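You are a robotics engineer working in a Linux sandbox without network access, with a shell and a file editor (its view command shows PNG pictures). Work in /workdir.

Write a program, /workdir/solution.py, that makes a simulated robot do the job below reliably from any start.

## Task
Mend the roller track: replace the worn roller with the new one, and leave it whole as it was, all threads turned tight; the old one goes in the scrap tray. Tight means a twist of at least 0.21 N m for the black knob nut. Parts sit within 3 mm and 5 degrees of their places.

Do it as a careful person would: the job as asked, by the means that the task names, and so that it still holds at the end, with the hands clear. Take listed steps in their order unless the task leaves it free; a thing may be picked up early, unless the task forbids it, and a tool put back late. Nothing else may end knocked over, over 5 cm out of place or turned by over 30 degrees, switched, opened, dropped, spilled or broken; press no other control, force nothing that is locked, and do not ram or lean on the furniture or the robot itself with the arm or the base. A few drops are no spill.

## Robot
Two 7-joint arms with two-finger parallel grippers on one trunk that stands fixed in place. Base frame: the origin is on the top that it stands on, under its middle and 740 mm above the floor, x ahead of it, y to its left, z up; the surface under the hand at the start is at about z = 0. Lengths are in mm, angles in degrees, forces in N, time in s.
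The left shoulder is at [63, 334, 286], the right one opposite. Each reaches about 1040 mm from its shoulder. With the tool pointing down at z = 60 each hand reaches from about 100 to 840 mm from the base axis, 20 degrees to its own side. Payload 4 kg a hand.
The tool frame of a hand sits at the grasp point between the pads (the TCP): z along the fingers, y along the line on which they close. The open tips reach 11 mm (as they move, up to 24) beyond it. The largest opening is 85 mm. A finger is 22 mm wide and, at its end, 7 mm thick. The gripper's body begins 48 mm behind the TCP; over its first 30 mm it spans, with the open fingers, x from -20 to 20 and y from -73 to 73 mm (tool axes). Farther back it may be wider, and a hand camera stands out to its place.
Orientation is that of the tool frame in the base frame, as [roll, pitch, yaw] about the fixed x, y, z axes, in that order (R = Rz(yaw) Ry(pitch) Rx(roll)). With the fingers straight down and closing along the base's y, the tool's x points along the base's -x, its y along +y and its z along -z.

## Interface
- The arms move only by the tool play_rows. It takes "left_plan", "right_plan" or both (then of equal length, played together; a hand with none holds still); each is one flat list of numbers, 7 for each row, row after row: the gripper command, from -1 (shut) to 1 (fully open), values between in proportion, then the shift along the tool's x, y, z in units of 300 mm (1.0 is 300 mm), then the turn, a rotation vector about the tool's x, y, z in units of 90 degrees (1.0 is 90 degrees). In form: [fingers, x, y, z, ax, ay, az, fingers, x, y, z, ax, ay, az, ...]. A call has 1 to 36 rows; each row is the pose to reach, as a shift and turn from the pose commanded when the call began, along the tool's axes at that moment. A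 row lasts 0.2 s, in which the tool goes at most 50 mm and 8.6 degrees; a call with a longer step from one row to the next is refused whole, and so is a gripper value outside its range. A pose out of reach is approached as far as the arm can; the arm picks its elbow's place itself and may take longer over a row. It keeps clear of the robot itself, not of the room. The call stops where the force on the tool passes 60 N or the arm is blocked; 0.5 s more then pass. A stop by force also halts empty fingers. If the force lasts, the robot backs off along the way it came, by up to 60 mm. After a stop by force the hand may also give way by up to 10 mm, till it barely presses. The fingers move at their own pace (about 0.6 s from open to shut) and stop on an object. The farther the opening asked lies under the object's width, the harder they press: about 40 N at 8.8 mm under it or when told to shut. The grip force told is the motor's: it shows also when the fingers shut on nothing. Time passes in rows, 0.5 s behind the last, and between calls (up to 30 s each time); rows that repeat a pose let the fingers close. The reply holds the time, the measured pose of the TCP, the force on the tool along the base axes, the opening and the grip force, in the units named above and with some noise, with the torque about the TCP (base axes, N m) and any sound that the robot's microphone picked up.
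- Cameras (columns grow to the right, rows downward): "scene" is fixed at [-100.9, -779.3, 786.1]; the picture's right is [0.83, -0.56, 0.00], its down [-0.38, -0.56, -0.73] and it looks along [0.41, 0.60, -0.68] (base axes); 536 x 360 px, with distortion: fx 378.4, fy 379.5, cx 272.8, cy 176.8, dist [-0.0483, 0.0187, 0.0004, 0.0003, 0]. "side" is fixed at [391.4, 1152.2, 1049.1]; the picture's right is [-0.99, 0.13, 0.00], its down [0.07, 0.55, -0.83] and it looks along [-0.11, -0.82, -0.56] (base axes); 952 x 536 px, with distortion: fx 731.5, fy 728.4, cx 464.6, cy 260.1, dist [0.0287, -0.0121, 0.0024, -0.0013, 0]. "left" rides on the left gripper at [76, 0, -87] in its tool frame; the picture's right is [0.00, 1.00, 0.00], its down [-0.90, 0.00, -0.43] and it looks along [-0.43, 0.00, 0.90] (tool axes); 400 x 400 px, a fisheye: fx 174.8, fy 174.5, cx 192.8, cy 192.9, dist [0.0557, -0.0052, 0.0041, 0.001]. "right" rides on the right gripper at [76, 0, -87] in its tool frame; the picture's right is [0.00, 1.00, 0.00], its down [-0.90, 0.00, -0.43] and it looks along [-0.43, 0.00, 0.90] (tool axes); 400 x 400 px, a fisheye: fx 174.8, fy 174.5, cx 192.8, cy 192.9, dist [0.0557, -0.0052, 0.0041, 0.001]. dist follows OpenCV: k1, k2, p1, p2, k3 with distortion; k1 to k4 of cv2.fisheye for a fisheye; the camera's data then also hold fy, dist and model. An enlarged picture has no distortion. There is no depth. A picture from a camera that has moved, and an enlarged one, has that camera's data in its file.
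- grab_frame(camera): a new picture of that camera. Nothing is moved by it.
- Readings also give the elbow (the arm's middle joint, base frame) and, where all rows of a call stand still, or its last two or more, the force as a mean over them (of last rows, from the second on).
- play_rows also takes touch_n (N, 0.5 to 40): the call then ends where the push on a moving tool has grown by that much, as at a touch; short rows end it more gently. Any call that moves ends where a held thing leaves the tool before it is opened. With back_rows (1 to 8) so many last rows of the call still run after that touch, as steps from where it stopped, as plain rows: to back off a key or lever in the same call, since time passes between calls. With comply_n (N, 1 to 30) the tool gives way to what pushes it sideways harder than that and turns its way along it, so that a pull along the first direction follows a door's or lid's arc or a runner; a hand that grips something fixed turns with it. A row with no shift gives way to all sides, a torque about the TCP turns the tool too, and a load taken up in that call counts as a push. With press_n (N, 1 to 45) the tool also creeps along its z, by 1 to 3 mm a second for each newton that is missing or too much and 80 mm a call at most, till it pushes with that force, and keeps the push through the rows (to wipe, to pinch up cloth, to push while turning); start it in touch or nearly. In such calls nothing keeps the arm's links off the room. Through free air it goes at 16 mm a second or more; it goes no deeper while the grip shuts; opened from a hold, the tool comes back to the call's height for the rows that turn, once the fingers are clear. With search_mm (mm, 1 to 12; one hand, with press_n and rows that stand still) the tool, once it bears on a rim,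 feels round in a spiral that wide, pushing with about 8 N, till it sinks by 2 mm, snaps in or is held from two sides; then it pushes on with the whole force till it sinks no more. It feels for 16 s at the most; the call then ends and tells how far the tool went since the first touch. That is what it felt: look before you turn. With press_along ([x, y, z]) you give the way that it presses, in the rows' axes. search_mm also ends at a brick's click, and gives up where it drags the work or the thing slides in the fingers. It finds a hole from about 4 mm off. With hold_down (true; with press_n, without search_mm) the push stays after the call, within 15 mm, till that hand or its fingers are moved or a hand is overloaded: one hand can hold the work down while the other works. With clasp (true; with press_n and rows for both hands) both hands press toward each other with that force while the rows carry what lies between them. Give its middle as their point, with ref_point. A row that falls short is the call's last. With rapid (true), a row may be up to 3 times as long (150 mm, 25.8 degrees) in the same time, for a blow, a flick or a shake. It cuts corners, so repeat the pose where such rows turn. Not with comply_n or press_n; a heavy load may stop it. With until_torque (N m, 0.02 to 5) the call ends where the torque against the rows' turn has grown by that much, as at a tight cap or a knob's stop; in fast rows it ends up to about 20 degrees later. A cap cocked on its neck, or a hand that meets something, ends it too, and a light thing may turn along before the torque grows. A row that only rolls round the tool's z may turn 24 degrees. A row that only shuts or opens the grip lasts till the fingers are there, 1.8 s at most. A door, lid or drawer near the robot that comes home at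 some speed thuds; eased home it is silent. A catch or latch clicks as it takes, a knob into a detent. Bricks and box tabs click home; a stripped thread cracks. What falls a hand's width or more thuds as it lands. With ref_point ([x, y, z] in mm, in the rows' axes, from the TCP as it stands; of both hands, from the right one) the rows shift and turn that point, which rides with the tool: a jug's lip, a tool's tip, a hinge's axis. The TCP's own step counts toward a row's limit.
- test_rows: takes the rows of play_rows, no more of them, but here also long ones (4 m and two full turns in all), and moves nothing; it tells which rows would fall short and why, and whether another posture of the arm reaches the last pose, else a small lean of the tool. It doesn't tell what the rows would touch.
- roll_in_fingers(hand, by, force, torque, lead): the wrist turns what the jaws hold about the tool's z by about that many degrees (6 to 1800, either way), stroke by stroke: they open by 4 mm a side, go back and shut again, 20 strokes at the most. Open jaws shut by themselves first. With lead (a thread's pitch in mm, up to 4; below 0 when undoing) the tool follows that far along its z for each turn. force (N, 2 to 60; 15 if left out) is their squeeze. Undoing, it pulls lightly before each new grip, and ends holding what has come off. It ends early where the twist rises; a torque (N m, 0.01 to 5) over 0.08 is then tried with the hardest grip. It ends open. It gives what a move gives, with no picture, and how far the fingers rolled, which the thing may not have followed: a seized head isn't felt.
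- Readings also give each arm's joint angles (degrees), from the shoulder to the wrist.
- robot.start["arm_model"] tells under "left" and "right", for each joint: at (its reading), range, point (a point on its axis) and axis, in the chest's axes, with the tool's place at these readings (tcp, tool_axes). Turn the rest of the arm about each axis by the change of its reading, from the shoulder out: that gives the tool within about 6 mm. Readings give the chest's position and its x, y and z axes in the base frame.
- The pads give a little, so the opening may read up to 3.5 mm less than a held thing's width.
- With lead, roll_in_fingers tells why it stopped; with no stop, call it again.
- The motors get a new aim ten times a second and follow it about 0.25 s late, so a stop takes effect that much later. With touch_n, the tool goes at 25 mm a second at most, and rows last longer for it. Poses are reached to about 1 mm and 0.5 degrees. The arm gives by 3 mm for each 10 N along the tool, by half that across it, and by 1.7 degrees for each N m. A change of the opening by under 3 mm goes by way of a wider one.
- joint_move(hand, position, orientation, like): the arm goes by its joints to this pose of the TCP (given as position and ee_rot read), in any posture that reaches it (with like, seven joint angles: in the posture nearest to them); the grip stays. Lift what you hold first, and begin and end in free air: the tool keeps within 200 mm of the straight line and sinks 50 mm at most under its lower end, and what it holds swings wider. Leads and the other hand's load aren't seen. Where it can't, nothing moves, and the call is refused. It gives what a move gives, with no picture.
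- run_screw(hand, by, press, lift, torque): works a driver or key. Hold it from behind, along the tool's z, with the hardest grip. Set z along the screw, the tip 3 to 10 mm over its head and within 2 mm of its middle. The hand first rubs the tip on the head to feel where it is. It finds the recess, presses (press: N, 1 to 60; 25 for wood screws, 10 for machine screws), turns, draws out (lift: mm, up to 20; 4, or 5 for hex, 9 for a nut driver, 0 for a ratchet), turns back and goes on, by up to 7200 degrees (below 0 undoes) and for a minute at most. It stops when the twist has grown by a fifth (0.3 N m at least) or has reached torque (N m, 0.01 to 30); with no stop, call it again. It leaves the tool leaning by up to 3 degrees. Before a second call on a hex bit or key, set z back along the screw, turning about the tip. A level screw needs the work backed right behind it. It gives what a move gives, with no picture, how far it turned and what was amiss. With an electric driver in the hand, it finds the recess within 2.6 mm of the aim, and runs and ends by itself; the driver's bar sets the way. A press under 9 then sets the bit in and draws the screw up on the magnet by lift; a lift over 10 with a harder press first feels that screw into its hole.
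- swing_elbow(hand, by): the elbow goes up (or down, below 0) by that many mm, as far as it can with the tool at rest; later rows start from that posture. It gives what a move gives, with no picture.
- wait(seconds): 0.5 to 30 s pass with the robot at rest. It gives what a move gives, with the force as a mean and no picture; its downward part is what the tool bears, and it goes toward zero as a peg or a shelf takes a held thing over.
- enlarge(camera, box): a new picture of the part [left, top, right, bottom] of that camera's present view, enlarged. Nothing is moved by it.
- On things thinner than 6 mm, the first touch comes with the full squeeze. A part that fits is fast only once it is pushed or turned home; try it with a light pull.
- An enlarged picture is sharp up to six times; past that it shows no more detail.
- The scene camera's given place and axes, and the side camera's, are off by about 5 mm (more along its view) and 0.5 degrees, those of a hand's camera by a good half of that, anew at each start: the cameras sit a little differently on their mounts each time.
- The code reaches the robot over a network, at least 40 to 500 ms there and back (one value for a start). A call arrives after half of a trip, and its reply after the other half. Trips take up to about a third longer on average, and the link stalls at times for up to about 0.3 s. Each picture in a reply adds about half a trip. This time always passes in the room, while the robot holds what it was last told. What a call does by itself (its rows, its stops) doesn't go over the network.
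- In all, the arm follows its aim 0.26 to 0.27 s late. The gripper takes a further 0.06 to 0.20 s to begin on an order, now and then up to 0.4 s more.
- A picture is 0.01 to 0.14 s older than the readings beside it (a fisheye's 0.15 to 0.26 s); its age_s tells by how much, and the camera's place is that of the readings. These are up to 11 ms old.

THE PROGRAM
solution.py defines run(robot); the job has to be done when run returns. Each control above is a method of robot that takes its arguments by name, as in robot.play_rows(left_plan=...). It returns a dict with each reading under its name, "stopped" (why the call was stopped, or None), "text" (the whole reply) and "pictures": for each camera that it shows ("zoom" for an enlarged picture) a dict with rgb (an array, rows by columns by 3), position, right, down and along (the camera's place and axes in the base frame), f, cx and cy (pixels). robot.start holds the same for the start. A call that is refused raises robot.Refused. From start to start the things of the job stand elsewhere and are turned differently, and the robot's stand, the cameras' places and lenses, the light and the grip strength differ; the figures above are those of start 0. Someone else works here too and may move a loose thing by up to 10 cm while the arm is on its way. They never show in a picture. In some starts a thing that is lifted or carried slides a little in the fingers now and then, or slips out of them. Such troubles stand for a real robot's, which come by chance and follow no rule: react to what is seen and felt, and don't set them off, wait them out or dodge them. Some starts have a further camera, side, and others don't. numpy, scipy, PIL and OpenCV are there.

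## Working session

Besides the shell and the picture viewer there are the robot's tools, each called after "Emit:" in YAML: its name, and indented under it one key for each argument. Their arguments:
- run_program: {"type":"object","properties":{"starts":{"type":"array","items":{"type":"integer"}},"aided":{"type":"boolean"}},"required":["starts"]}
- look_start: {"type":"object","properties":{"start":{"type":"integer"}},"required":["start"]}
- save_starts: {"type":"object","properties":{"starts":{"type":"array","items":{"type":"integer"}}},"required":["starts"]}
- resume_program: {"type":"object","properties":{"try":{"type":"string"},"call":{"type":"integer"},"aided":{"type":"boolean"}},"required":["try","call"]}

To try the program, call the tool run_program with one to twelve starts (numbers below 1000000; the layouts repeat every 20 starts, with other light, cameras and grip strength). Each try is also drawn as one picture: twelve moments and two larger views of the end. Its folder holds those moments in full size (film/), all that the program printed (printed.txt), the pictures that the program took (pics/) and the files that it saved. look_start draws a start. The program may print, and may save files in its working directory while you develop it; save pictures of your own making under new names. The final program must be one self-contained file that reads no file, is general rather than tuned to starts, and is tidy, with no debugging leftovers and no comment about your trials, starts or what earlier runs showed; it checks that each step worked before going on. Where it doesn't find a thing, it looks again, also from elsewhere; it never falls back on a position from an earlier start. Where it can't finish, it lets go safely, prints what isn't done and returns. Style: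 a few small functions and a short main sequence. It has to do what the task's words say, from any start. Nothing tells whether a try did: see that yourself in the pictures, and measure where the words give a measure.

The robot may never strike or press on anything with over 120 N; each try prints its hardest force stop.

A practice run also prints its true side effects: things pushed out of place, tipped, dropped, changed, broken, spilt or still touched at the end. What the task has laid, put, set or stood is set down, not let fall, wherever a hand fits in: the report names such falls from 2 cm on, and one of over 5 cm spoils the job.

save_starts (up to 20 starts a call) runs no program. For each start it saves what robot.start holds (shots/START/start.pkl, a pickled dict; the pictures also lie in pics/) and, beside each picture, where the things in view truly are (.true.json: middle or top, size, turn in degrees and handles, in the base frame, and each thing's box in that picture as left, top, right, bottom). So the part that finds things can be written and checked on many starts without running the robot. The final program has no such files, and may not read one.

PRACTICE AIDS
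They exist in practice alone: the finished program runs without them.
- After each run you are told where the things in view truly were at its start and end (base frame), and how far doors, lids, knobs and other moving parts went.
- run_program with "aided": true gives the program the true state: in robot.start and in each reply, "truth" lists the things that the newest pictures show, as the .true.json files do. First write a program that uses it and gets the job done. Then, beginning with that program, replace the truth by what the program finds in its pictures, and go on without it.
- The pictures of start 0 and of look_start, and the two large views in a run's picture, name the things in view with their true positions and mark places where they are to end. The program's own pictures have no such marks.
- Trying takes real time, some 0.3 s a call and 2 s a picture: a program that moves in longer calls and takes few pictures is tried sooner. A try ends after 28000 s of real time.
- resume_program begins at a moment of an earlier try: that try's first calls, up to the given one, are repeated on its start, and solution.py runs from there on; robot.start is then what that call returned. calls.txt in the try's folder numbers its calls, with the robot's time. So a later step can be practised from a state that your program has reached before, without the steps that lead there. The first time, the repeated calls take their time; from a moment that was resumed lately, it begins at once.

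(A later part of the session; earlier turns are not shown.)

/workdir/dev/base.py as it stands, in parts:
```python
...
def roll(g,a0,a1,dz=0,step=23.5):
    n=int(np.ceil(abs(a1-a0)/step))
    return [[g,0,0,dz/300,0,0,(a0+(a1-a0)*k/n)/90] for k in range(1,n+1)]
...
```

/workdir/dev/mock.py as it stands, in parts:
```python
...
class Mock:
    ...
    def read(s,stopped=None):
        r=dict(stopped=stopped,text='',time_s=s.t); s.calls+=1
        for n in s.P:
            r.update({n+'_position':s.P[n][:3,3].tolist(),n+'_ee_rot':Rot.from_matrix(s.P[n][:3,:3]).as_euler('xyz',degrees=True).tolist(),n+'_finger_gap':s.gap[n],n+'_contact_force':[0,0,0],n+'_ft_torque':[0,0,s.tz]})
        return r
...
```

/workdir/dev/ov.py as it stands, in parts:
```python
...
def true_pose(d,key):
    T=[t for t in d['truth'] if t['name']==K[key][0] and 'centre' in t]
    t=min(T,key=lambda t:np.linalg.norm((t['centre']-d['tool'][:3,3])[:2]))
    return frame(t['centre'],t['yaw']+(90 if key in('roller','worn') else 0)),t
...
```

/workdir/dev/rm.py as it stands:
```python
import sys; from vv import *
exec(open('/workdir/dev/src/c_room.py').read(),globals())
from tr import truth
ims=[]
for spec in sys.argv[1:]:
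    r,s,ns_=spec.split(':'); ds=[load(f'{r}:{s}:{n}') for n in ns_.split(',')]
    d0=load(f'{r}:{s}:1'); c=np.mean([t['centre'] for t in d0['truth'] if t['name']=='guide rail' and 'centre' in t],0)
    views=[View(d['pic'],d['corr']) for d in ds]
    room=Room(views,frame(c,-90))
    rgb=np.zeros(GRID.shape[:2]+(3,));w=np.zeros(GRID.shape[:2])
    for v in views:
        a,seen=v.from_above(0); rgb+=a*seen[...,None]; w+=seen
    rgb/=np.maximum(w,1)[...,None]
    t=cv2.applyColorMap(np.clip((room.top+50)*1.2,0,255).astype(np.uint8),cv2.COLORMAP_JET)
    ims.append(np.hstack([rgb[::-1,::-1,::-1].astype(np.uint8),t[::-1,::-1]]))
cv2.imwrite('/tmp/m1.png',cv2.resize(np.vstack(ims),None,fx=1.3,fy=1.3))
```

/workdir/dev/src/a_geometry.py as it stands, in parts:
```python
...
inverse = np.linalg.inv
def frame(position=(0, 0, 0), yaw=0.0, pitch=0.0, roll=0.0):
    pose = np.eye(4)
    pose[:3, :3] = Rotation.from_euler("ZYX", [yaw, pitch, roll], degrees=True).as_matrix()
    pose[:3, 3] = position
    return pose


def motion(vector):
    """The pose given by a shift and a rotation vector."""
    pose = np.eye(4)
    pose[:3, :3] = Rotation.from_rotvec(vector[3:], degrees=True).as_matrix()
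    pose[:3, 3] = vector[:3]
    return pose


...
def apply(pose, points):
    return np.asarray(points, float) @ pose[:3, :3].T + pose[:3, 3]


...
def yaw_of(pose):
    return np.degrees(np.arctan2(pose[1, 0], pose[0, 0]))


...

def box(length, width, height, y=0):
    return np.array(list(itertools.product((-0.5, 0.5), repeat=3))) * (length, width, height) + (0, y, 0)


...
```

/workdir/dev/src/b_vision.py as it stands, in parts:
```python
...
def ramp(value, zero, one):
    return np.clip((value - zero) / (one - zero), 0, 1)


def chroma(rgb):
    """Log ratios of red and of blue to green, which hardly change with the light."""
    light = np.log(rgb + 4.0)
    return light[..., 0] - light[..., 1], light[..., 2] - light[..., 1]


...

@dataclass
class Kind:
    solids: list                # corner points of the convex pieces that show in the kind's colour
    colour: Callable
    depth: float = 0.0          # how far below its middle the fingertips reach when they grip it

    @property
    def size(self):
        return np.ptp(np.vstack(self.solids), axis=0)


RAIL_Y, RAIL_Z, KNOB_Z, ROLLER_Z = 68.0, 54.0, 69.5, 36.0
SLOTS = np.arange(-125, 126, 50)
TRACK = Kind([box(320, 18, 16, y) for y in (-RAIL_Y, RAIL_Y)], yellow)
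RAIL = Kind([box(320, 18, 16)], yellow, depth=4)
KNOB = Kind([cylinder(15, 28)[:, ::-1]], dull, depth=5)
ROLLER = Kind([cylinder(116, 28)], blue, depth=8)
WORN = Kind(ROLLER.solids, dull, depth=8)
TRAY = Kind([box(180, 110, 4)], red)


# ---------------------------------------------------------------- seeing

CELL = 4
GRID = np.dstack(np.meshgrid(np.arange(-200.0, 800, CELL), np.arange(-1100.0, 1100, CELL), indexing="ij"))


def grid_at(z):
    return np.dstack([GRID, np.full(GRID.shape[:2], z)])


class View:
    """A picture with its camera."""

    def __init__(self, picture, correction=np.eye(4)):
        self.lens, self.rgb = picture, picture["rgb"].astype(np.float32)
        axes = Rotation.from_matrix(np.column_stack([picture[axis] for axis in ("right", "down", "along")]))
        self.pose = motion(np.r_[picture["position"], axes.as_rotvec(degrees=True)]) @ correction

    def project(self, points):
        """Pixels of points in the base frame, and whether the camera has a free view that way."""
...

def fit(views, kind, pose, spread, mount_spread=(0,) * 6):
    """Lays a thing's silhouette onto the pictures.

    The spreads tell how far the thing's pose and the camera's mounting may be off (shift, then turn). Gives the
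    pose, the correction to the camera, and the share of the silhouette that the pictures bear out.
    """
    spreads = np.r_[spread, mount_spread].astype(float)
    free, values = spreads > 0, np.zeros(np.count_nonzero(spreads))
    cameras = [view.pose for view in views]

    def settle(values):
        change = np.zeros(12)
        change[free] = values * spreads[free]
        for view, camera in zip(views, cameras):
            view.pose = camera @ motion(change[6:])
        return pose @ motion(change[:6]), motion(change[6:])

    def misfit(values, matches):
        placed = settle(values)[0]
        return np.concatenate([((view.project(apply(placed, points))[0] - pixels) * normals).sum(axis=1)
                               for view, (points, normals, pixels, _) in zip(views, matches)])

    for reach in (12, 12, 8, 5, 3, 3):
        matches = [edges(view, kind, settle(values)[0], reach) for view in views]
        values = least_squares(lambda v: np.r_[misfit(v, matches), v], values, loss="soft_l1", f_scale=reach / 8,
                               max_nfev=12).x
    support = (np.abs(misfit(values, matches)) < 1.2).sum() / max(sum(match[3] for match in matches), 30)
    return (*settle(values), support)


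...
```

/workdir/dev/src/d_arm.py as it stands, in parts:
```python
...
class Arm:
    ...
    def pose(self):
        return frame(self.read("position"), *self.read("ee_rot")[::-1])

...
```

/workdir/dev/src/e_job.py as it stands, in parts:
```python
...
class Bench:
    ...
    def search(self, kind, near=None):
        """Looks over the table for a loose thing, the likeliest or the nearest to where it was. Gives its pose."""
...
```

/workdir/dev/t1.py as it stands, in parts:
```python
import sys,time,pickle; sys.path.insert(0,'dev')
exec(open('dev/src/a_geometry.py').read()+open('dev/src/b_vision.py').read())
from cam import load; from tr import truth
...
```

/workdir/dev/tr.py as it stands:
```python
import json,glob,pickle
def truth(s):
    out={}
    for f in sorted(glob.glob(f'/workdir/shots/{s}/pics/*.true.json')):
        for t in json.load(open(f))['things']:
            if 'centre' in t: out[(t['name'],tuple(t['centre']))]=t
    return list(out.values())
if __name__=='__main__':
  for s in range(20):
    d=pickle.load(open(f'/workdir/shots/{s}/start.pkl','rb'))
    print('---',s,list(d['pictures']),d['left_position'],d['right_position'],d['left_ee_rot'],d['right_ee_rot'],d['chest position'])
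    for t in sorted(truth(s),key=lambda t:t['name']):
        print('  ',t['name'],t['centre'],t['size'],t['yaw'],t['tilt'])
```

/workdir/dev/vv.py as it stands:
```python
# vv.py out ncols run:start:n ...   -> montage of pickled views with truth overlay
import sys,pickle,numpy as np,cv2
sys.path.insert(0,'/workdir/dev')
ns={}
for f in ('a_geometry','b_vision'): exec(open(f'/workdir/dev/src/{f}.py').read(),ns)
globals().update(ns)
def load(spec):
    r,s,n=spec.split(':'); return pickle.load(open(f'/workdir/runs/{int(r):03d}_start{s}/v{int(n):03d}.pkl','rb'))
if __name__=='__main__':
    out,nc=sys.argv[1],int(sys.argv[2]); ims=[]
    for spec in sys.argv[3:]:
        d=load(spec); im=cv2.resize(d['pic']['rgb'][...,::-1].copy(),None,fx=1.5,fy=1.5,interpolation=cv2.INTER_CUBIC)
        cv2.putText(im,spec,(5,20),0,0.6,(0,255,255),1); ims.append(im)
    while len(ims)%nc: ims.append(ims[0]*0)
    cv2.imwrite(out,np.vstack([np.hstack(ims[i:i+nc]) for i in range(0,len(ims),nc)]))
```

```bash
cd /workdir; python3 -c "
import pickle,numpy as np
for s in range(20):
    d=pickle.load(open(f'shots/{s}/start.pkl','rb'))
    print(s,*[(np.round(d[a+'_position']).astype(int).tolist(),int(d[a+'_ee_rot'][2]),np.round(d[a+'_joint angles']).astype(int).tolist()) for a in ('left','right')])
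"
```

```text
0 ([460, -17, 378], 180, [35, 32, -12, 51, 7, 98, 135]) ([416, -512, 304], -180, [4, 15, 40, 93, -10, 76, -142])
1 ([458, -44, 378], -180, [44, 34, 3, 46, -2, 100, 138]) ([389, -492, 302], -180, [7, 10, 40, 99, -7, 74, -146])
2 ([424, 179, 336], -180, [2, 13, -27, 87, 6, 81, 151]) ([414, -199, 269], 179, [-22, 20, -56, 99, 18, 70, 141])
3 ([457, 52, 373], -180, [33, 24, -4, 64, 2, 92, 144]) ([426, -338, 298], 179, [120, -42, 79, 100, 41, 90, 135])
4 ([542, -38, 288], 180, [33, 45, -11, 44, 8, 92, 139]) ([466, -590, 271], -180, [-17, 26, 25, 81, -11, 75, -138])
5 ([459, -27, 371], -180, [45, 32, 7, 51, -4, 97, 141]) ([442, -511, 356], 180, [2, 17, 39, 81, -10, 86, -144])
6 ([500, 214, 294], 180, [-14, 27, -44, 82, 19, 79, 149]) ([403, -222, 372], -180, [-38, 20, -78, 86, 19, 89, 141])
7 ([458, -41, 378], 180, [37, 35, -14, 46, 8, 100, 133]) ([426, -570, 324], -180, [-14, 18, 28, 83, -8, 81, -138])
8 ([543, -20, 294], -180, [31, 43, -12, 46, 8, 91, 140]) ([407, -516, 360], 180, [0, 12, 37, 85, -7, 85, -144])
9 ([456, -63, 378], -180, [46, 36, 4, 42, -2, 102, 136]) ([398, -484, 376], 180, [8, 8, 39, 86, -5, 87, -149])
10 ([452, -88, 323], -180, [42, 38, -10, 49, 6, 93, 130]) ([374, -527, 362], -180, [-5, 8, 33, 89, -4, 85, -142])
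11 ([369, -72, 340], 180, [53, 27, 2, 65, -1, 88, 128]) ([436, -624, 313], 180, [-24, 24, 23, 76, -9, 82, -134])
12 ([456, -52, 365], 180, [47, 35, 8, 48, -5, 98, 139]) ([425, -578, 334], -180, [-16, 18, 26, 81, -8, 83, -138])
13 ([543, -13, 311], -180, [31, 42, -12, 45, 8, 94, 141]) ([409, -513, 297], -180, [2, 14, 38, 95, -9, 74, -142])
14 ([452, -88, 320], -180, [42, 38, -10, 50, 6, 92, 130]) ([359, -500, 344], 180, [-2, 4, 30, 96, -2, 80, -147])
15 ([435, 149, 326], 180, [1, 18, -34, 85, 10, 80, 144]) ([430, -162, 326], -180, [-5, 18, -40, 86, 11, 80, 144])
16 ([541, 54, 313], 180, [18, 37, -25, 56, 15, 90, 141]) ([414, -353, 328], 179, [115, -39, 76, 97, 38, 93, 139])
17 ([455, -68, 378], 180, [47, 37, 4, 41, -2, 102, 136]) ([447, -598, 276], -180, [-20, 24, 22, 83, -9, 75, -137])
18 ([410, 209, 290], 180, [-9, 13, -34, 98, 7, 72, 153]) ([364, -96, 373], 180, [21, 11, -21, 83, 4, 87, 139])
19 ([457, -51, 378], -180, [45, 35, 3, 45, -2, 100, 137]) ([436, -450, 371], 180, [29, 16, 64, 84, -15, 89, -146])
```

```bash
cd /workdir; cat > dev/gm.py <<'EOF'
from vv import *
import glob
ims=[]
for spec in ['15:4:44','15:4:27','15:7:32','15:1:46','15:9:36','15:18:37','15:13:33','15:12:31','15:0:38','15:3:19','15:14:28','15:2:19']:
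    d=load(spec); rgb=d['pic']['rgb'].astype(np.float32); L=d['pic']
    u,v=np.meshgrid(np.arange(400),np.arange(400)); across=(u-L['cx'])/L['f']; down=(v-L['cy'])/L['f']
    wedge=(down>0.04)&(abs(across)<0.3+1.2*down)
    r,b=chroma(cv2.blur(rgb,(3,3)))
    grey=(np.hypot(r,b)<0.42)&(rgb.max(-1)<110)
    m=wedge&grey
    o=rgb.copy(); o[m]=o[m]*0.5+(120,0,120)
    ims.append(o[...,::-1].astype(np.uint8))
cv2.imwrite('/tmp/m1.png',np.vstack([np.hstack(ims[i:i+4]) for i in (0,4,8)]))
EOF
cd dev; python3 gm.py
```

```text
Traceback (most recent call last):
  File "/workdir/dev/gm.py", line 5, in <module>
    d=load(spec); rgb=d['pic']['rgb'].astype(np.float32); L=d['pic']
  File "/workdir/dev/vv.py", line 8, in load
    r,s,n=spec.split(':'); return pickle.load(open(f'/workdir/runs/{int(r):03d}_start{s}/v{int(n):03d}.pkl','rb'))
                                              ~~~~^^^^^^^^^^^^^^^^^^^^^^^^^^^^^^^^^^^^^^^^^^^^^^^^^^^^^^^^^^^^^^^
FileNotFoundError: [Errno 2] No such file or directory: '/workdir/runs/015_start14/v028.pkl'
```

View /tmp/m1.png

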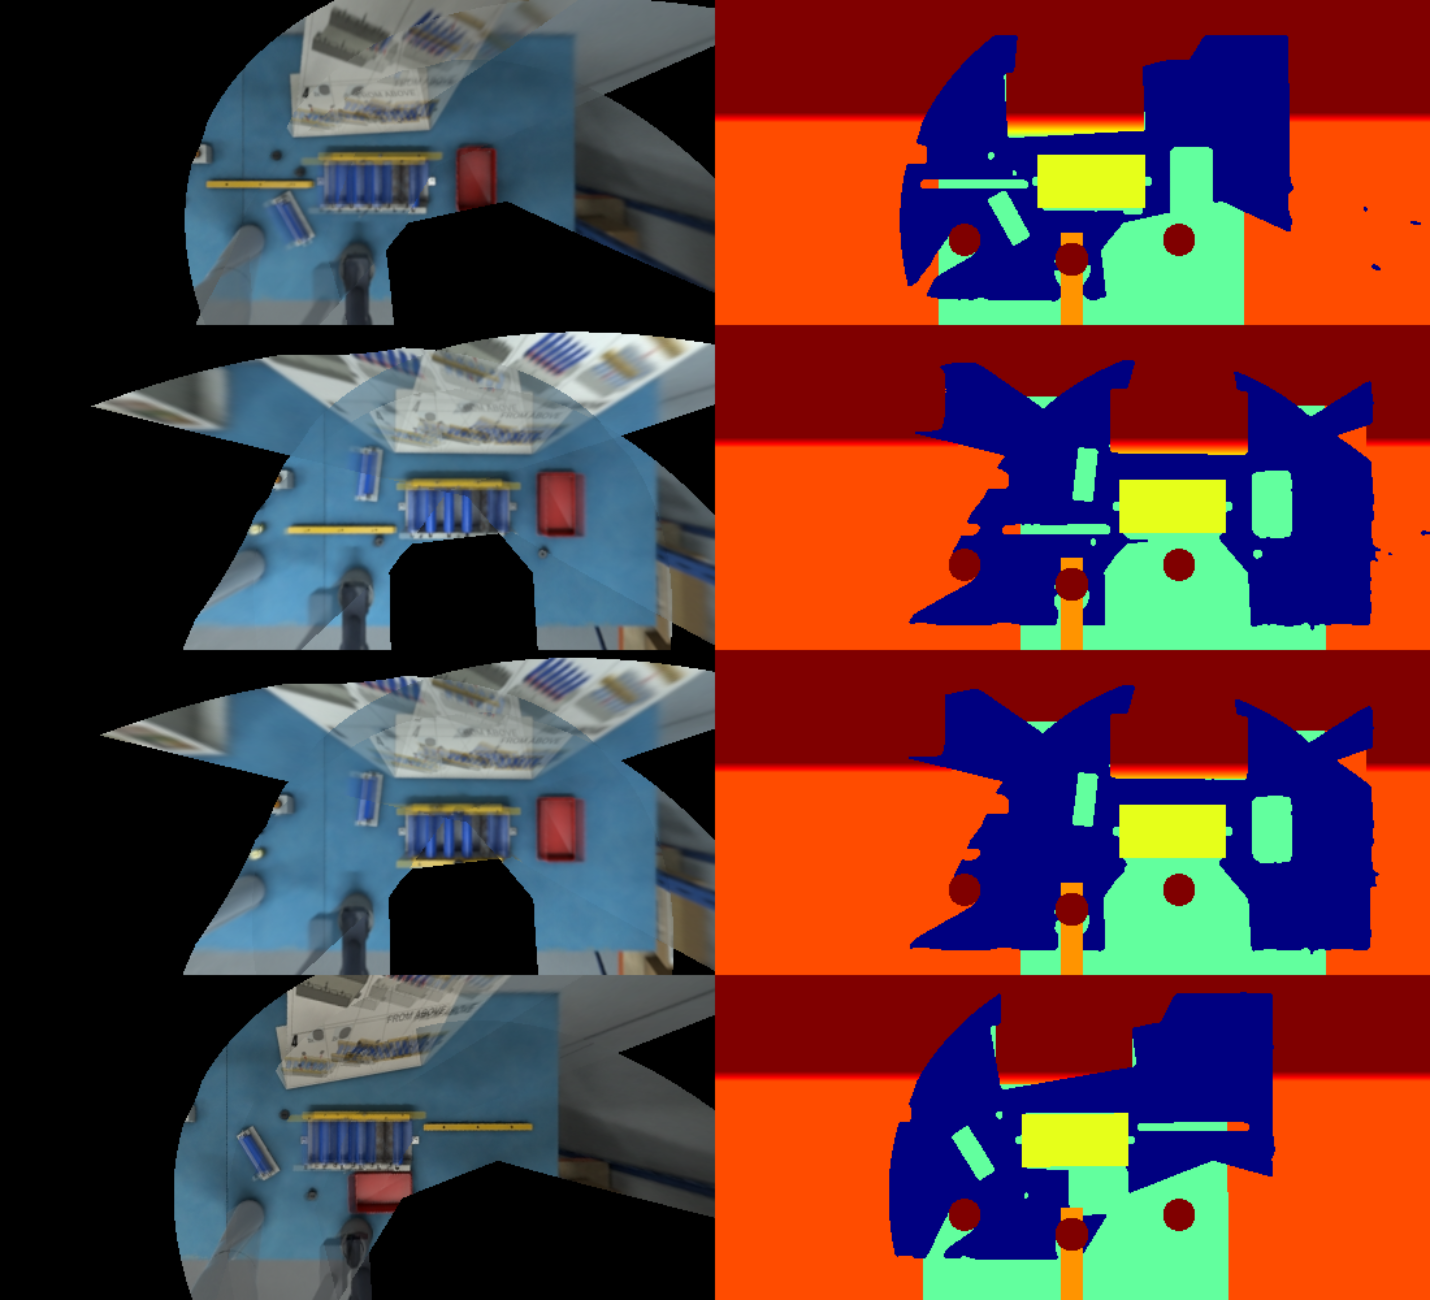

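```bash
cd /workdir/dev; sed -i 's/15:14:28/15:14:27/' gm.py; python3 gm.py
```

```text
(no output)
```

View /tmp/m1.png

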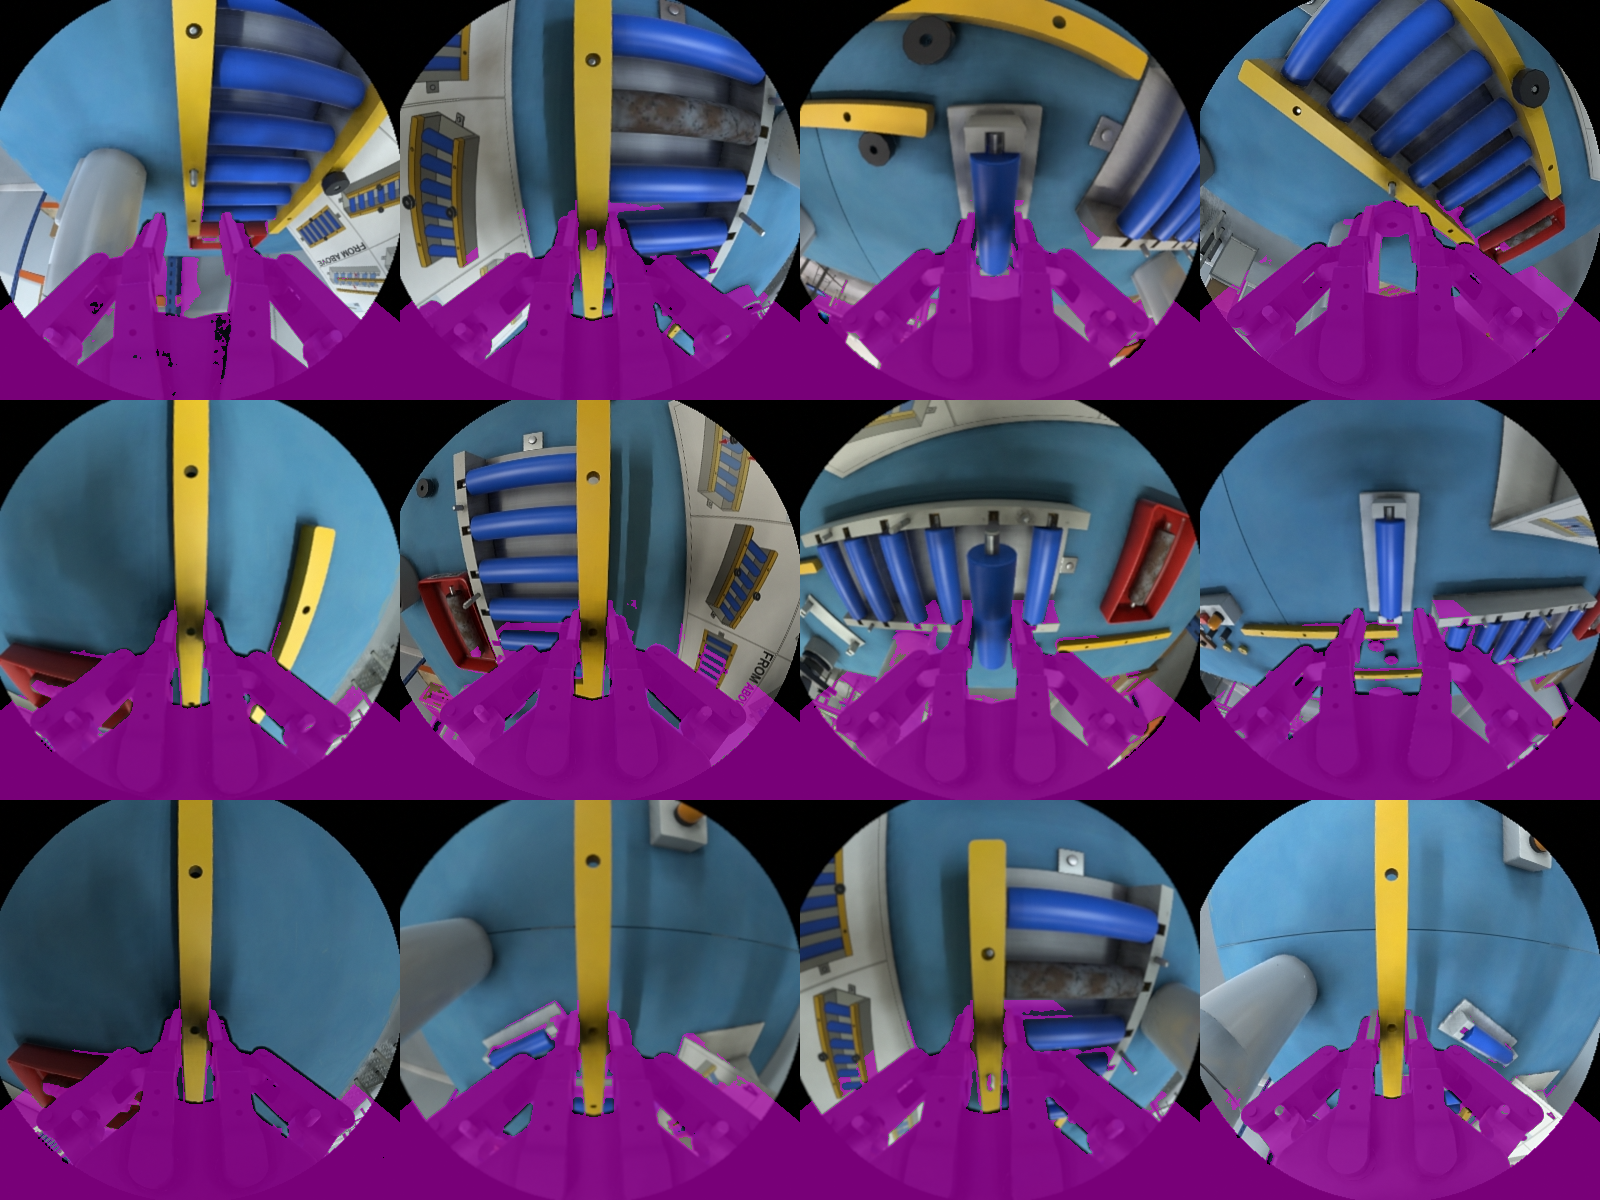

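```bash
cd /workdir/dev; cp -r src src015; python3 - <<'EOF'
s=open('src/b_vision.py').read()
a=s.index('@dataclass\nclass Kind'); b=s.index('def fit(')
new='''@dataclass
class Kind:
    size: tuple
    colour: Callable
    solids: list                # corner points of the convex pieces that show in the kind's colour
    holes: tuple = ()           # middles of the holes in its top
    depth: float = 0.0          # how far below its middle the fingertips reach when they grip it


RAIL_Y, RAIL_Z, KNOB_Z, ROLLER_Z = 68.0, 54.0, 69.5, 36.0
SLOTS = np.arange(-125, 126, 50)
TRACK = Kind((320, 154, 16), yellow, [box(320, 18, 16) + (0, y, 0) for y in (-RAIL_Y, RAIL_Y)],
             [(x, y, 8) for x in (-100, 100) for y in (-RAIL_Y, RAIL_Y)])
RAIL = Kind((320, 18, 16), yellow, [box(320, 18, 16)], [(-100, 0, 8), (100, 0, 8)], depth=4)
KNOB = Kind((28, 28, 15), dull, [ring(28) + (0, 0, 7.5)], [(0, 0, 7.5)], depth=5)
ROLLER = Kind((141, 28, 28), blue, [np.vstack([ring(28)[:, ::-1] + (x, 0, 0) for x in (-58, 58)])], depth=8)
WORN = Kind(ROLLER.size, dull, ROLLER.solids, depth=8)
TRAY = Kind((180, 110, 35), red, [box(180, 110, 0) + (0, 0, 17.5)])


# ---------------------------------------------------------------- seeing

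CELL = 4
GRID = np.dstack(np.meshgrid(np.arange(-200.0, 800, CELL), np.arange(-1100.0, 1100, CELL), indexing="ij"))


def grid_at(z):
    return np.dstack([GRID, np.full(GRID.shape[:2], z)])


class View:
    """A picture with its camera."""

    def __init__(self, picture, correction=np.eye(4)):
        self.lens, self.rgb = picture, picture["rgb"].astype(np.float32)
        axes = Rotation.from_matrix(np.column_stack([picture[axis] for axis in ("right", "down", "along")]))
        self.pose = motion(np.r_[picture["position"], axes.as_rotvec(degrees=True)]) @ correction
        self.fisheye = picture.get("model") == "fisheye"
        down, across = (np.indices(self.rgb.shape[:2]).T - (picture["cy"], picture["cx"])).T / picture["f"]
        black = (np.hypot(*chroma(cv2.blur(self.rgb, (3, 3)))) < 0.42) & (self.rgb.max(axis=2) < 110)
        gripper = self.fisheye & black & (down > 0.04) & (abs(across) < 0.3 + 1.2 * down)
        self.open = np.pad(cv2.erode(np.uint8(~gripper), np.ones((7, 7)))[2:-2, 2:-2], 2)

    def project(self, points):
        """Pixels of points in the base frame, and whether the camera has a free view that way."""
        x, y, z = np.moveaxis(apply(inverse(self.pose), points), -1, 0)
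        k, off_axis = self.lens["dist"], np.hypot(x, y) + 1e-9
        angle = np.arctan2(off_axis, z)
        if self.fisheye:
            scale = angle * np.polyval([*k[::-1], 1], angle ** 2) / off_axis
        else:
            z = np.maximum(z, 1.0)
            scale = np.polyval([k[1], k[0], 1], (off_axis / z) ** 2) / z
        pixels = np.stack([self.lens["cx"] + self.lens["f"] * x * scale,
                           self.lens["cy"] + self.lens["fy"] * y * scale], axis=-1)
        cells = np.clip(pixels, 0, np.array(self.open.shape[::-1]) - 1).astype(int)
        return pixels, (angle < (1.05 if self.fisheye else 0.75)) & (self.open[cells[..., 1], cells[..., 0]] > 0)

    def sample(self, pixels):
        return cv2.remap(self.rgb, pixels.astype(np.float32), None, cv2.INTER_LINEAR)

    def from_above(self, z):
        """The colours on the table's grid at height z, and the cells that the picture shows."""
        pixels, seen = self.project(grid_at(z))
        return self.sample(pixels), seen


def outline(view, kind, pose):
    """Points along a thing's silhouette and holes, the way it runs there and whether it is a hole's rim."""
    loops, points, ways, rims = [], [], [], []
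    for solid in kind.solids:
        rays = apply(pose, solid) - view.pose[:3, 3]
        flat = rays[:, :2] / np.maximum(-rays[:, 2:], 1.0)
        loops.append((solid[cv2.convexHull(flat.astype(np.float32), returnPoints=False).ravel()], False))
    for corners, rim in loops + [(ring(HOLE)[::-2] + hole, True) for hole in kind.holes]:
        for a, b in zip(corners, np.roll(corners, -1, axis=0)):
            way, count = (b - a) / np.linalg.norm(b - a), int(np.clip(np.linalg.norm(b - a) / 2, 1, 40))
            if abs(way[0]) > 0.9 or a[2] + b[2] > -6 or pose[2, 3] > 70:     # else a support may hide this end
                points += [a + (b - a) * (k + 0.5) / count for k in range(count)]
                ways += [way] * count
                rims += [rim] * count
    return np.array(points), np.array(ways), np.array(rims)


def edges(view, kind, pose, reach):
    """Looks across the expected outline, reach pixels each way, for the place where the thing's colour ends.

    Gives the outline's points in view, their normals in the picture, the pixels found, whether one was found, and
    whether the outline runs across the thing there.
    """
    points, ways, rims = outline(view, kind, pose)
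    pixels, seen = view.project(apply(pose, points))
    normals = (view.project(apply(pose, points + 0.5 * ways))[0] - pixels)[:, ::-1] * (-1, 1)
    normals /= np.linalg.norm(normals, axis=1, keepdims=True) + 1e-9
    steps = np.arange(-reach - 2, reach + 2.1, 0.5)
    profile = view.sample(pixels[:, None] + steps[:, None] * normals[:, None])
    inside, light = kind.colour(profile), profile.sum(axis=2) + 1
    slope = np.linalg.norm(profile[:, 5:-3] - profile[:, 3:-5], axis=2)
    darker = ramp(light[:, 8:] / light[:, :-8], 0.9, 0.7) * rims[:, None]
    gate, steps = inside[:, :-8] * np.maximum(1 - inside[:, 8:], darker), steps[4:-4]
    peak = steps[np.argmax(slope * gate * np.exp(-(steps / reach) ** 2), axis=1)]
    near = np.abs(steps - peak[:, None]) <= 1.5
    weights = slope ** 2 * near + 1e-6
    pixels += normals * ((weights * steps).sum(axis=1) / weights.sum(axis=1))[:, None]
    found, across = (gate * near).max(axis=1) > 0.4, abs(ways[:, 0]) < 0.7
    return [column[seen] for column in (points, normals, pixels, found, across)]


'''
s=s[:a]+new+s[b:]
s=s.replace('''        return np.concatenate([((view.project(apply(placed, points))[0] - pixels) * normals).sum(axis=1)
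                               for view, (points, normals, pixels, _) in zip(views, matches)])''','''        return np.concatenate([((view.project(apply(placed, points))[0] - pixels) * normals).sum(axis=1) * found
                               for view, (points, normals, pixels, found, _) in zip(views, matches)])''')
s=s.replace('''    support = (np.abs(misfit(values, matches)) < 1.2).sum() / max(sum(match[3] for match in matches), 30)
    return (*settle(values), support)''','''    found, across = (np.concatenate([match[k] for match in matches]) for k in (3, 4))
    good = found & (np.abs(misfit(values, matches)) < 1.2)
    return (*settle(values), min(good[group].sum() / max(group.sum(), 6) for group in (across, ~across)))''')
s=s.replace("SLOTS = np","HOLE = 6.5\nSLOTS = np")
open('src/b_vision.py','w').write(s)
s=open('src/a_geometry.py').read()
a=s.index('def box(')
s=s[:a]+'''def box(length, width, height):
    return np.array(list(itertools.product((-0.5, 0.5), repeat=3))) * (length, width, height)


def ring(diameter):
    turns = np.linspace(0, 2 * np.pi, 24, endpoint=False)
    return np.c_[np.cos(turns), np.sin(turns), 0 * turns] * diameter / 2

'''
open('src/a_geometry.py','w').write(s)
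EOF
cat > ev.py <<'EOF'
# evaluates single-view fits from logs of a run: ev.py run kind
import sys,re,glob; from vv import *
from multiprocessing import Pool
run=int(sys.argv[1]); key=sys.argv[2]
K={'knob':('black knob nut',KNOB),'roller':('roller',ROLLER),'worn':('worn roller',WORN),'rail':('guide rail',RAIL)}
name,kind=K[key]
jobs=[]
for f in sorted(glob.glob(f'/workdir/runs/{run:03d}_start*/printed.txt')):
    s=f.split('start')[1].split('/')[0]
    for l in open(f):
        m=re.search(r'fit v(\d+) (.*) guess \[(.*?)\] -> \[(.*?)\] sup ([\d.]+) \(.TRUE., \[(.*?)\], (.*?), (.*?)\)',l)
        if m and m[2]==name and int(m[1])>10: jobs.append((f'{run}:{s}:{int(m[1])}',[float(x) for x in m[3].split()],[float(x) for x in m[6].split(',')],float(m[7]),float(m[8])))
def job(j):
    spec,g,t,yaw,tilt=j; d=load(spec); v=View(d['pic'],d['corr']); rng=np.random.default_rng(int(spec.split(':')[2]))
    held=d['gap']<33; G=frame(g[:3],*g[3:])
    G=G@frame((rng.uniform(-4,4),0 if held else rng.uniform(-4,4),0))
    sp=(5,0.3,2,0,5,0.3) if held else (10,10,0,0,0,0 if kind is KNOB else 10)
    if kind is KNOB and held: sp=(5,0.3,0,0,0,0)
    P,_,sup=fit([v],kind,G,sp)
    e=P[:3,:3].T@(P[:3,3]-t)*(1 if P[:3,0]@d['tool'][:3,0]>0 else np.array([-1,-1,1]))
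    if kind is KNOB: e=(d['tool']@frame(roll=180))[:3,:3].T@(P[:3,3]-t)
    ye=(yaw_of(P)-yaw+(90 if key in('roller','worn') else 0)+90)%180-90
    return spec,('air' if t[2]>72 else 'grip') if held else ('seat' if t[2]>30 else 'table'),e,ye,np.degrees(np.arcsin(P[2,0])),tilt,sup
np.set_printoptions(precision=1,suppress=True)
with Pool(8) as p: R=p.map(job,jobs)
for grp in ('table','seat','grip','air'):
    r=[x for x in R if x[1]==grp]
    if not r: continue
    E=np.array([[*x[2],x[3],x[6]] for x in r]); ok=(abs(E[:,:3]).max(1)<5)
    print(grp,len(r),'mean',E[ok].mean(0).round(2).tolist(),'sd',E[ok].std(0).round(2).tolist(),'minsup %.2f'%E[ok,4].min())
    for x in r:
        if abs(x[2]).max()>2 or x[6]<0.55: print('   ',x[0],x[2],'yaw %.1f pitch %.1f/%.0f sup %.2f'%x[3:])
EOF
nproc; for k in rail roller knob; do echo == $k; python3 ev.py 15 $k; done
```

```text
2
== rail
table 13 mean [0.02, 0.06, 0.0, 0.03, 1.0] sd [0.43, 0.37, 0.0, 0.24, 0.0] minsup 1.00
    15:0:44 [-83.9   0.1   0. ] yaw -0.1 pitch 0.0/0 sup 0.00
seat 17 mean [-0.2, 0.14, 0.0, -0.04, 0.89] sd [0.42, 0.4, 0.0, 0.23, 0.12] minsup 0.57
grip 36 mean [-0.23, -0.02, 0.5, -0.01, 0.86] sd [0.8, 0.43, 0.53, 0.2, 0.12] minsup 0.58
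    15:0:45 [-87.5   0.2   0.7] yaw 0.0 pitch -0.3/0 sup 0.00
    15:4:46 [-2.3  0.5  0.3] yaw -0.3 pitch -0.0/0 sup 0.67
air 34 mean [-0.14, 0.1, 0.21, -0.02, 0.87] sd [0.62, 0.37, 0.49, 0.23, 0.15] minsup 0.50
    15:0:46 [-99.1  -0.1   1.3] yaw 0.4 pitch 7.7/16 sup 0.64
    15:0:47 [-71.    0.2   0.5] yaw -0.2 pitch 7.3/9 sup 0.20
    15:18:37 [ 1.  -0.2 -1. ] yaw -0.2 pitch -0.5/0 sup 0.50
    15:4:47 [-2.   0.1  0. ] yaw -0.3 pitch -0.0/0 sup 0.50
== roller
table 8 mean [-1.4, 0.2, -0.98, 0.01, 0.76] sd [0.55, 0.39, 0.94, 0.25, 0.27] minsup 0.33
    15:13:31 [7.2 1.1 2.2] yaw -0.3 pitch -3.4/90 sup 0.80
    15:18:31 [-1.7  0.8 -2.6] yaw -0.1 pitch -0.6/90 sup 0.33
    15:7:31 [-2.3 -0.2 -1.4] yaw -0.2 pitch 0.1/90 sup 0.33
seat 9 mean [-2.33, 0.04, 0.0, 0.19, 0.33] sd [1.08, 0.44, 0.0, 0.24, 0.0] minsup 0.33
    15:0:36 [-1.5 -0.2  0. ] yaw 0.0 pitch 0.0/90 sup 0.33
    15:1:34 [-5.7 -0.5  0. ] yaw 0.6 pitch 0.0/90 sup 0.33
    15:12:34 [-7.6 -0.3  0. ] yaw 0.1 pitch 0.0/90 sup 0.33
    15:18:34 [-6.5  0.8  0. ] yaw 0.6 pitch 0.0/90 sup 0.33
    15:4:34 [-7.2  0.4  0. ] yaw -0.0 pitch 0.0/90 sup 0.33
    15:7:34 [-7.   0.2  0. ] yaw -0.0 pitch 0.0/90 sup 0.33
    15:7:35 [-3.9  0.7  0. ] yaw 0.0 pitch 0.0/90 sup 0.33
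    15:7:38 [-1.6 -0.3  0. ] yaw 0.5 pitch 0.0/90 sup 0.33
    15:9:34 [-7.5  0.1  0. ] yaw -0.3 pitch 0.0/90 sup 0.33
grip 9 mean [-2.16, -0.03, -1.08, -0.09, 0.8] sd [0.84, 0.31, 0.6, 0.24, 0.08] minsup 0.67
    15:1:32 [-2.6 -0.2 -0.6] yaw 0.3 pitch 0.5/90 sup 0.81
    15:12:32 [-2.3 -0.2 -2. ] yaw -0.0 pitch 0.6/90 sup 0.84
    15:13:32 [-2.7  0.5 -1.9] yaw -0.2 pitch 0.4/90 sup 0.88
    15:4:32 [-2.5  0.1 -0.7] yaw -0.2 pitch 0.2/90 sup 0.81
    15:7:32 [-3.4 -0.5 -1.5] yaw -0.3 pitch -1.8/90 sup 0.67
    15:7:36 [-5.1  0.3 -0.9] yaw 0.1 pitch -1.6/90 sup 0.67
air 9 mean [-1.42, -0.27, -0.99, 0.86, 0.79] sd [0.43, 1.44, 0.86, 1.58, 0.15] minsup 0.38
    15:0:35 [-1.6 -4.1 -0.7] yaw 5.3 pitch -2.4/88 sup 0.38
    15:7:33 [-2.3 -0.5 -2.2] yaw 0.5 pitch -0.3/90 sup 0.82
    15:9:33 [-1.2 -0.2 -2.1] yaw 0.7 pitch -2.1/88 sup 0.92
== knob
table 10 mean [-0.12, 0.31, -0.54, 20.12, 0.97] sd [0.62, 0.29, 0.08, 50.82, 0.07] minsup 0.78
air 31 mean [-1.43, -1.06, -0.37, 19.13, 0.0] sd [1.97, 1.03, 0.93, 52.66, 0.0] minsup 0.00
    15:0:14 [ 0.7 -2.2  1.2] yaw 66.0 pitch 0.0/0 sup 0.00
    15:0:23 [-1.5 -1.   0.1] yaw 49.2 pitch -0.2/0 sup 0.00
    15:0:42 [-3.8 -1.8 -0.6] yaw 49.1 pitch -0.1/3 sup 0.00
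    15:1:14 [-1.1 -1.6 -1.4] yaw 36.4 pitch 0.1/0 sup 0.00
    15:1:23 [ 0.7 -1.1  0.4] yaw -68.0 pitch 0.1/0 sup 0.00
    15:1:40 [-4.5 -1.6 -0.7] yaw -67.7 pitch -0.2/0 sup 0.00
    15:1:46 [-5.3 -2.5 -5.5] yaw 21.5 pitch 0.3/1 sup 0.00
    15:12:14 [-2.1 -2.6 -0.2] yaw 37.2 pitch 0.1/0 sup 0.00
    15:12:23 [-0.2 -0.8 -0.6] yaw 66.1 pitch 0.1/0 sup 0.00
    15:12:40 [-4.1 -0.9 -1.5] yaw 68.2 pitch -0.1/4 sup 0.00
    15:13:14 [ 3.  -0.5  0.2] yaw -68.9 pitch -0.1/0 sup 0.00
    15:13:23 [ 0.3 -1.7  0.9] yaw 56.4 pitch -0.3/0 sup 0.00
    15:14:14 [-0.5 -1.2 -0.3] yaw 22.0 pitch 0.1/0 sup 0.00
    15:14:23 [ 0.4 -2.  -0.7] yaw 66.2 pitch -0.1/0 sup 0.00
    15:18:14 [-3.5 -0.1  0.1] yaw 66.4 pitch 0.0/0 sup 0.00
    15:18:23 [-2.2 -0.6 -0.2] yaw 83.2 pitch 0.1/0 sup 0.00
    15:18:40 [-1.1 -1.9  0.5] yaw 82.9 pitch 0.0/0 sup 0.00
    15:18:46 [-4.9 -0.4 -3.2] yaw 67.3 pitch 0.1/0 sup 0.00
    15:2:14 [-2.7  0.3  0.3] yaw 34.4 pitch -0.1/0 sup 0.00
    15:3:14 [-2.7  0.2  0. ] yaw 62.2 pitch -0.2/1 sup 0.00
    15:3:23 [-0.9 -0.9 -0.7] yaw 65.1 pitch 0.0/0 sup 0.00
    15:4:14 [-2.7 -1.3 -2.6] yaw -68.1 pitch -0.2/1 sup 0.00
    15:4:23 [-1.4 -0.5  0.5] yaw -15.4 pitch 0.0/0 sup 0.00
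    15:4:40 [-3.1 -1.9 -0.4] yaw -22.2 pitch 0.1/3 sup 0.00
    15:7:14 [-2.4 -2.  -1.3] yaw -51.9 pitch 0.2/0 sup 0.00
    15:7:23 [-1.3  0.1 -0.6] yaw 29.2 pitch 0.1/0 sup 0.00
    15:7:44 [0.6 2.4 0.3] yaw 21.0 pitch 0.2/2 sup 0.00
    15:9:14 [ 2.7 -0.4  0.5] yaw -67.1 pitch 0.1/1 sup 0.00
    15:9:23 [-0.8 -1.7 -0.5] yaw 20.1 pitch 0.1/0 sup 0.00
    15:9:40 [-3.7 -1.5 -0.5] yaw 21.6 pitch -0.0/1 sup 0.00
    15:9:46 [ 0.4 -2.7 -0. ] yaw -67.1 pitch -0.1/2 sup 0.00
```

```bash
cd /workdir/dev; python3 - <<'EOF'
s=open('src/b_vision.py').read()
a=s.index('    def __init__(self, picture'); b=s.index('    def sample')
s=s[:a]+'''    def __init__(self, picture, correction=np.eye(4), gap=0.0):
        self.lens, self.rgb, self.gap = picture, picture["rgb"].astype(np.float32), gap
        axes = Rotation.from_matrix(np.column_stack([picture[axis] for axis in ("right", "down", "along")]))
        self.pose = motion(np.r_[picture["position"], axes.as_rotvec(degrees=True)]) @ correction

    def project(self, points):
        """Pixels of points in the base frame, and whether the camera has a free view that way."""
        x, y, z = np.moveaxis(apply(inverse(self.pose), points), -1, 0)
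        k, off_axis = self.lens["dist"], np.hypot(x, y) + 1e-9
        angle = np.arctan2(off_axis, z)
        if self.lens.get("model") == "fisheye":
            x, y = np.array([x, y]) * angle * np.polyval([*k[::-1], 1], angle ** 2) / off_axis
            gripper = (y > 0.04) & (abs(x) < 0.3 + 1.2 * y)
            between_fingers = (y < 0.48) & (abs(x) < self.gap / 330)
            seen = (angle < 1.05) & (between_fingers | ~gripper)
        else:
            z = np.maximum(z, 1.0)
            x, y = np.array([x, y]) * np.polyval([k[1], k[0], 1], (off_axis / z) ** 2) / z
            seen = angle < 0.75
        pixels = np.stack([self.lens["cx"] + self.lens["f"] * x, self.lens["cy"] + self.lens["fy"] * y], axis=-1)
        return pixels, seen & ((pixels > 1) & (pixels < np.array(self.rgb.shape[1::-1]) - 2)).all(axis=-1)

'''+s[b:]
open('src/b_vision.py','w').write(s)
EOF
sed -i "s/View(d\['pic'\],d\['corr'\])/View(d['pic'],d['corr'],d['gap'])/" ev.py ov.py rm.py
sed -i 's/(5,0.3,2,0,5,0.3)/(5,0.3,0.7,0,5,0.3)/; s/G=G@frame((rng/G[2,3]=t[2]+rng.normal()*0.6 if held else t[2]; G=G@frame((rng/' ev.py
for k in rail roller knob; do echo == $k; python3 ev.py 15 $k; done
cat > rs.py <<'EOF'
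from ov import *
np.set_printoptions(precision=1,suppress=True,linewidth=200)
for spec in ['15:7:33','15:1:33','15:9:33','15:12:33','15:4:33','15:7:34','15:1:34','15:12:31','15:1:31','15:4:31']:
    d=load(spec); v=View(d['pic'],d['corr'],d['gap']); P,t=true_pose(d,'roller')
    if P[:3,0]@d['tool'][:3,0]<0: P=P@frame(yaw=180)
    pts,n,px,found,across=edges(v,ROLLER,P,5)
    r=((px-v.project(apply(P,pts))[0])*n).sum(1)
    print(spec,'near',r[found&across&(pts[:,0]>0)],'far',r[found&across&(pts[:,0]<0)],'sides',[round(np.median(r[found&~across&(s*pts[:,1]>0)]),2) for s in (1,-1)])
EOF
python3 rs.py
```

```text
== rail
table 13 mean [0.04, 0.08, 0.0, 0.02, 1.0] sd [0.44, 0.37, 0.0, 0.24, 0.0] minsup 1.00
    15:0:44 [-63.7   0.1   0. ] yaw -0.1 pitch 0.0/0 sup 0.10
seat 17 mean [-0.19, 0.11, 0.0, -0.03, 0.89] sd [0.42, 0.4, 0.0, 0.23, 0.12] minsup 0.57
grip 36 mean [-0.12, -0.05, 0.21, 0.0, 0.84] sd [0.76, 0.44, 0.52, 0.2, 0.13] minsup 0.50
    15:0:45 [-87.2   0.2   0.6] yaw -0.0 pitch -0.5/0 sup 0.00
    15:4:52 [-2.1  0.   0.2] yaw -0.2 pitch 0.0/0 sup 0.76
    15:7:18 [-0.5  0.9  0. ] yaw 0.0 pitch -0.3/0 sup 0.50
air 34 mean [-0.17, 0.11, -0.04, -0.02, 0.9] sd [0.65, 0.38, 0.5, 0.23, 0.12] minsup 0.50
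    15:0:46 [-5.9 -0.1  0. ] yaw 0.2 pitch 15.9/16 sup 0.00
    15:0:47 [-76.2   0.3   0.1] yaw -0.4 pitch 7.2/9 sup 0.00
    15:18:37 [ 0.9 -0.2  0.5] yaw -0.2 pitch 0.4/0 sup 0.50
== roller
table 8 mean [0.23, 0.32, 0.01, -0.06, 0.9] sd [1.6, 0.47, 0.03, 0.27, 0.09] minsup 0.71
    15:13:31 [4.2 1.1 0. ] yaw -0.3 pitch -3.4/90 sup 0.71
seat 9 mean [-0.89, 0.11, 0.0, 0.1, 0.84] sd [0.71, 0.44, 0.0, 0.27, 0.08] minsup 0.64
grip 9 mean [-2.3, 0.07, -1.06, -0.12, 0.83] sd [1.02, 0.3, 0.9, 0.31, 0.15] minsup 0.57
    15:12:32 [-2.2 -0.3 -1.7] yaw -0.0 pitch 0.6/90 sup 0.82
    15:13:32 [-2.9  0.5 -2.1] yaw -0.2 pitch 0.3/90 sup 1.00
    15:4:32 [-2.3  0.1 -1. ] yaw -0.0 pitch 0.1/90 sup 0.90
    15:7:32 [-3.4 -0.3 -2.1] yaw -0.5 pitch -0.8/90 sup 1.00
    15:7:36 [-4.3  0.3 -1.5] yaw 0.1 pitch -0.7/90 sup 0.57
air 9 mean [-1.36, -0.25, -0.96, 0.82, 0.82] sd [0.44, 1.38, 0.83, 1.5, 0.16] minsup 0.39
    15:0:35 [-1.7 -3.9 -1.8] yaw 5.0 pitch -0.6/88 sup 0.39
    15:7:33 [-2.2 -0.5 -2.1] yaw 0.5 pitch -0.2/90 sup 0.92
== knob
table 10 mean [0.09, 0.31, -0.02, 20.12, 0.97] sd [0.64, 0.29, 0.05, 50.82, 0.07] minsup 0.78
air 31 mean [0.11, 0.07, 0.21, 19.2, 0.71] sd [1.06, 0.54, 0.69, 51.81, 0.19] minsup 0.38
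    15:12:40 [-0.8  0.2 -0.7] yaw 68.2 pitch -0.1/4 sup 0.46
    15:13:14 [-0.1 -0.4  0.4] yaw -68.9 pitch -0.1/0 sup 0.44
    15:14:14 [4.1 1.5 2.8] yaw 22.0 pitch 0.1/0 sup 1.00
    15:14:23 [ 2.6 -0.1  0.3] yaw 66.2 pitch -0.1/0 sup 0.75
    15:18:40 [-0.3 -0.2 -0.7] yaw 82.9 pitch 0.0/0 sup 0.38
    15:4:40 [-0.6  0.1 -0.7] yaw -22.2 pitch 0.1/3 sup 0.42
    15:7:44 [0.1 1.  0.9] yaw 21.0 pitch 0.2/2 sup 0.46
    15:9:14 [ 0.  -0.3  0.5] yaw -67.1 pitch 0.1/1 sup 0.53
    15:9:40 [ 0.1  0.4 -0.7] yaw 21.6 pitch -0.0/1 sup 0.50
    15:9:46 [-1.2 -0.6 -0.9] yaw -67.1 pitch -0.1/2 sup 0.50
15:7:33 near [-1.8 -2.  -2.2 -2.4 -2.3 -1.8 -1.7 -2.1 -2.  -1.7 -1.8 -1.6] far [-1.3 -1.6 -1.  -0.9 -1.  -0.8 -0.4 -0.3  0.1  0.4] sides [np.float64(-1.02), np.float64(-0.48)]
15:1:33 near [-1.1 -1.1 -1.2 -1.2 -0.8 -1.8 -2.  -1.9 -1.4 -1.2 -1.1] far [-0.7 -0.5 -0.7 -0.5 -0.5 -0.5 -0.6 -0.2 -0.2  0.1] sides [np.float64(0.62), np.float64(-0.08)]
15:9:33 near [-0.1 -0.1 -0.2 -1.  -1.4 -2.  -1.5 -1.1 -0.3 -0.2 -0.1] far [1.1 1. ] sides [np.float64(-0.51), np.float64(-0.1)]
15:12:33 near [-1.9 -2.  -2.2 -2.4 -2.5 -0.8 -1.7 -1.8 -1.8 -1.8 -1.9] far [-0.4 -0.   0.   0.1  0.  -0.1  0.   0.1 -0. ] sides [np.float64(-0.3), np.float64(0.42)]
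15:4:33 near [-1.  -0.6 -0.4 -0.2  0.3 -4.  -3.8 -2.7 -1.7 -1.5 -1.4] far [1.6 2.1 2.2 1.7 0.3] sides [np.float64(1.61), np.float64(-3.07)]
15:7:34 near [-4.1 -3.8] far [ 0.2 -0.2 -0.5  1.2  0.6 -0.4 -0.2  0.4  1.2 -0.6 -0.7 -0.5] sides [np.float64(-0.1), np.float64(-0.45)]
15:1:34 near [-1.3 -0.9] far [-0.8 -0.7 -0.8  0.3 -0.5 -0.9 -0.3 -0.4  0.4  2.5  0.4  0.8] sides [np.float64(-0.52), np.float64(0.19)]
15:12:31 near [-1.4 -1.5] far [-0.6 -0.5 -0.1 -0.7 -0.4  2.6  0.7 -0.4 -0.4 -0.1  1.5  0.6] sides [np.float64(-0.47), np.float64(-0.04)]
15:1:31 near [-0.7 -1.1] far [-0.3  1.1  0.6 -0.6 -0.2  0.5  0.6 -0.7 -0.2  0.1  1.4  0. ] sides [np.float64(0.11), np.float64(-0.38)]
15:4:31 near [-1.1 -0.8] far [-0.4 -0.1  0.5 -0.2  0.8  3.1  3.  -0.3 -0.4  0.   1.  -0.4] sides [np.float64(-0.05), np.float64(-0.38)]
```

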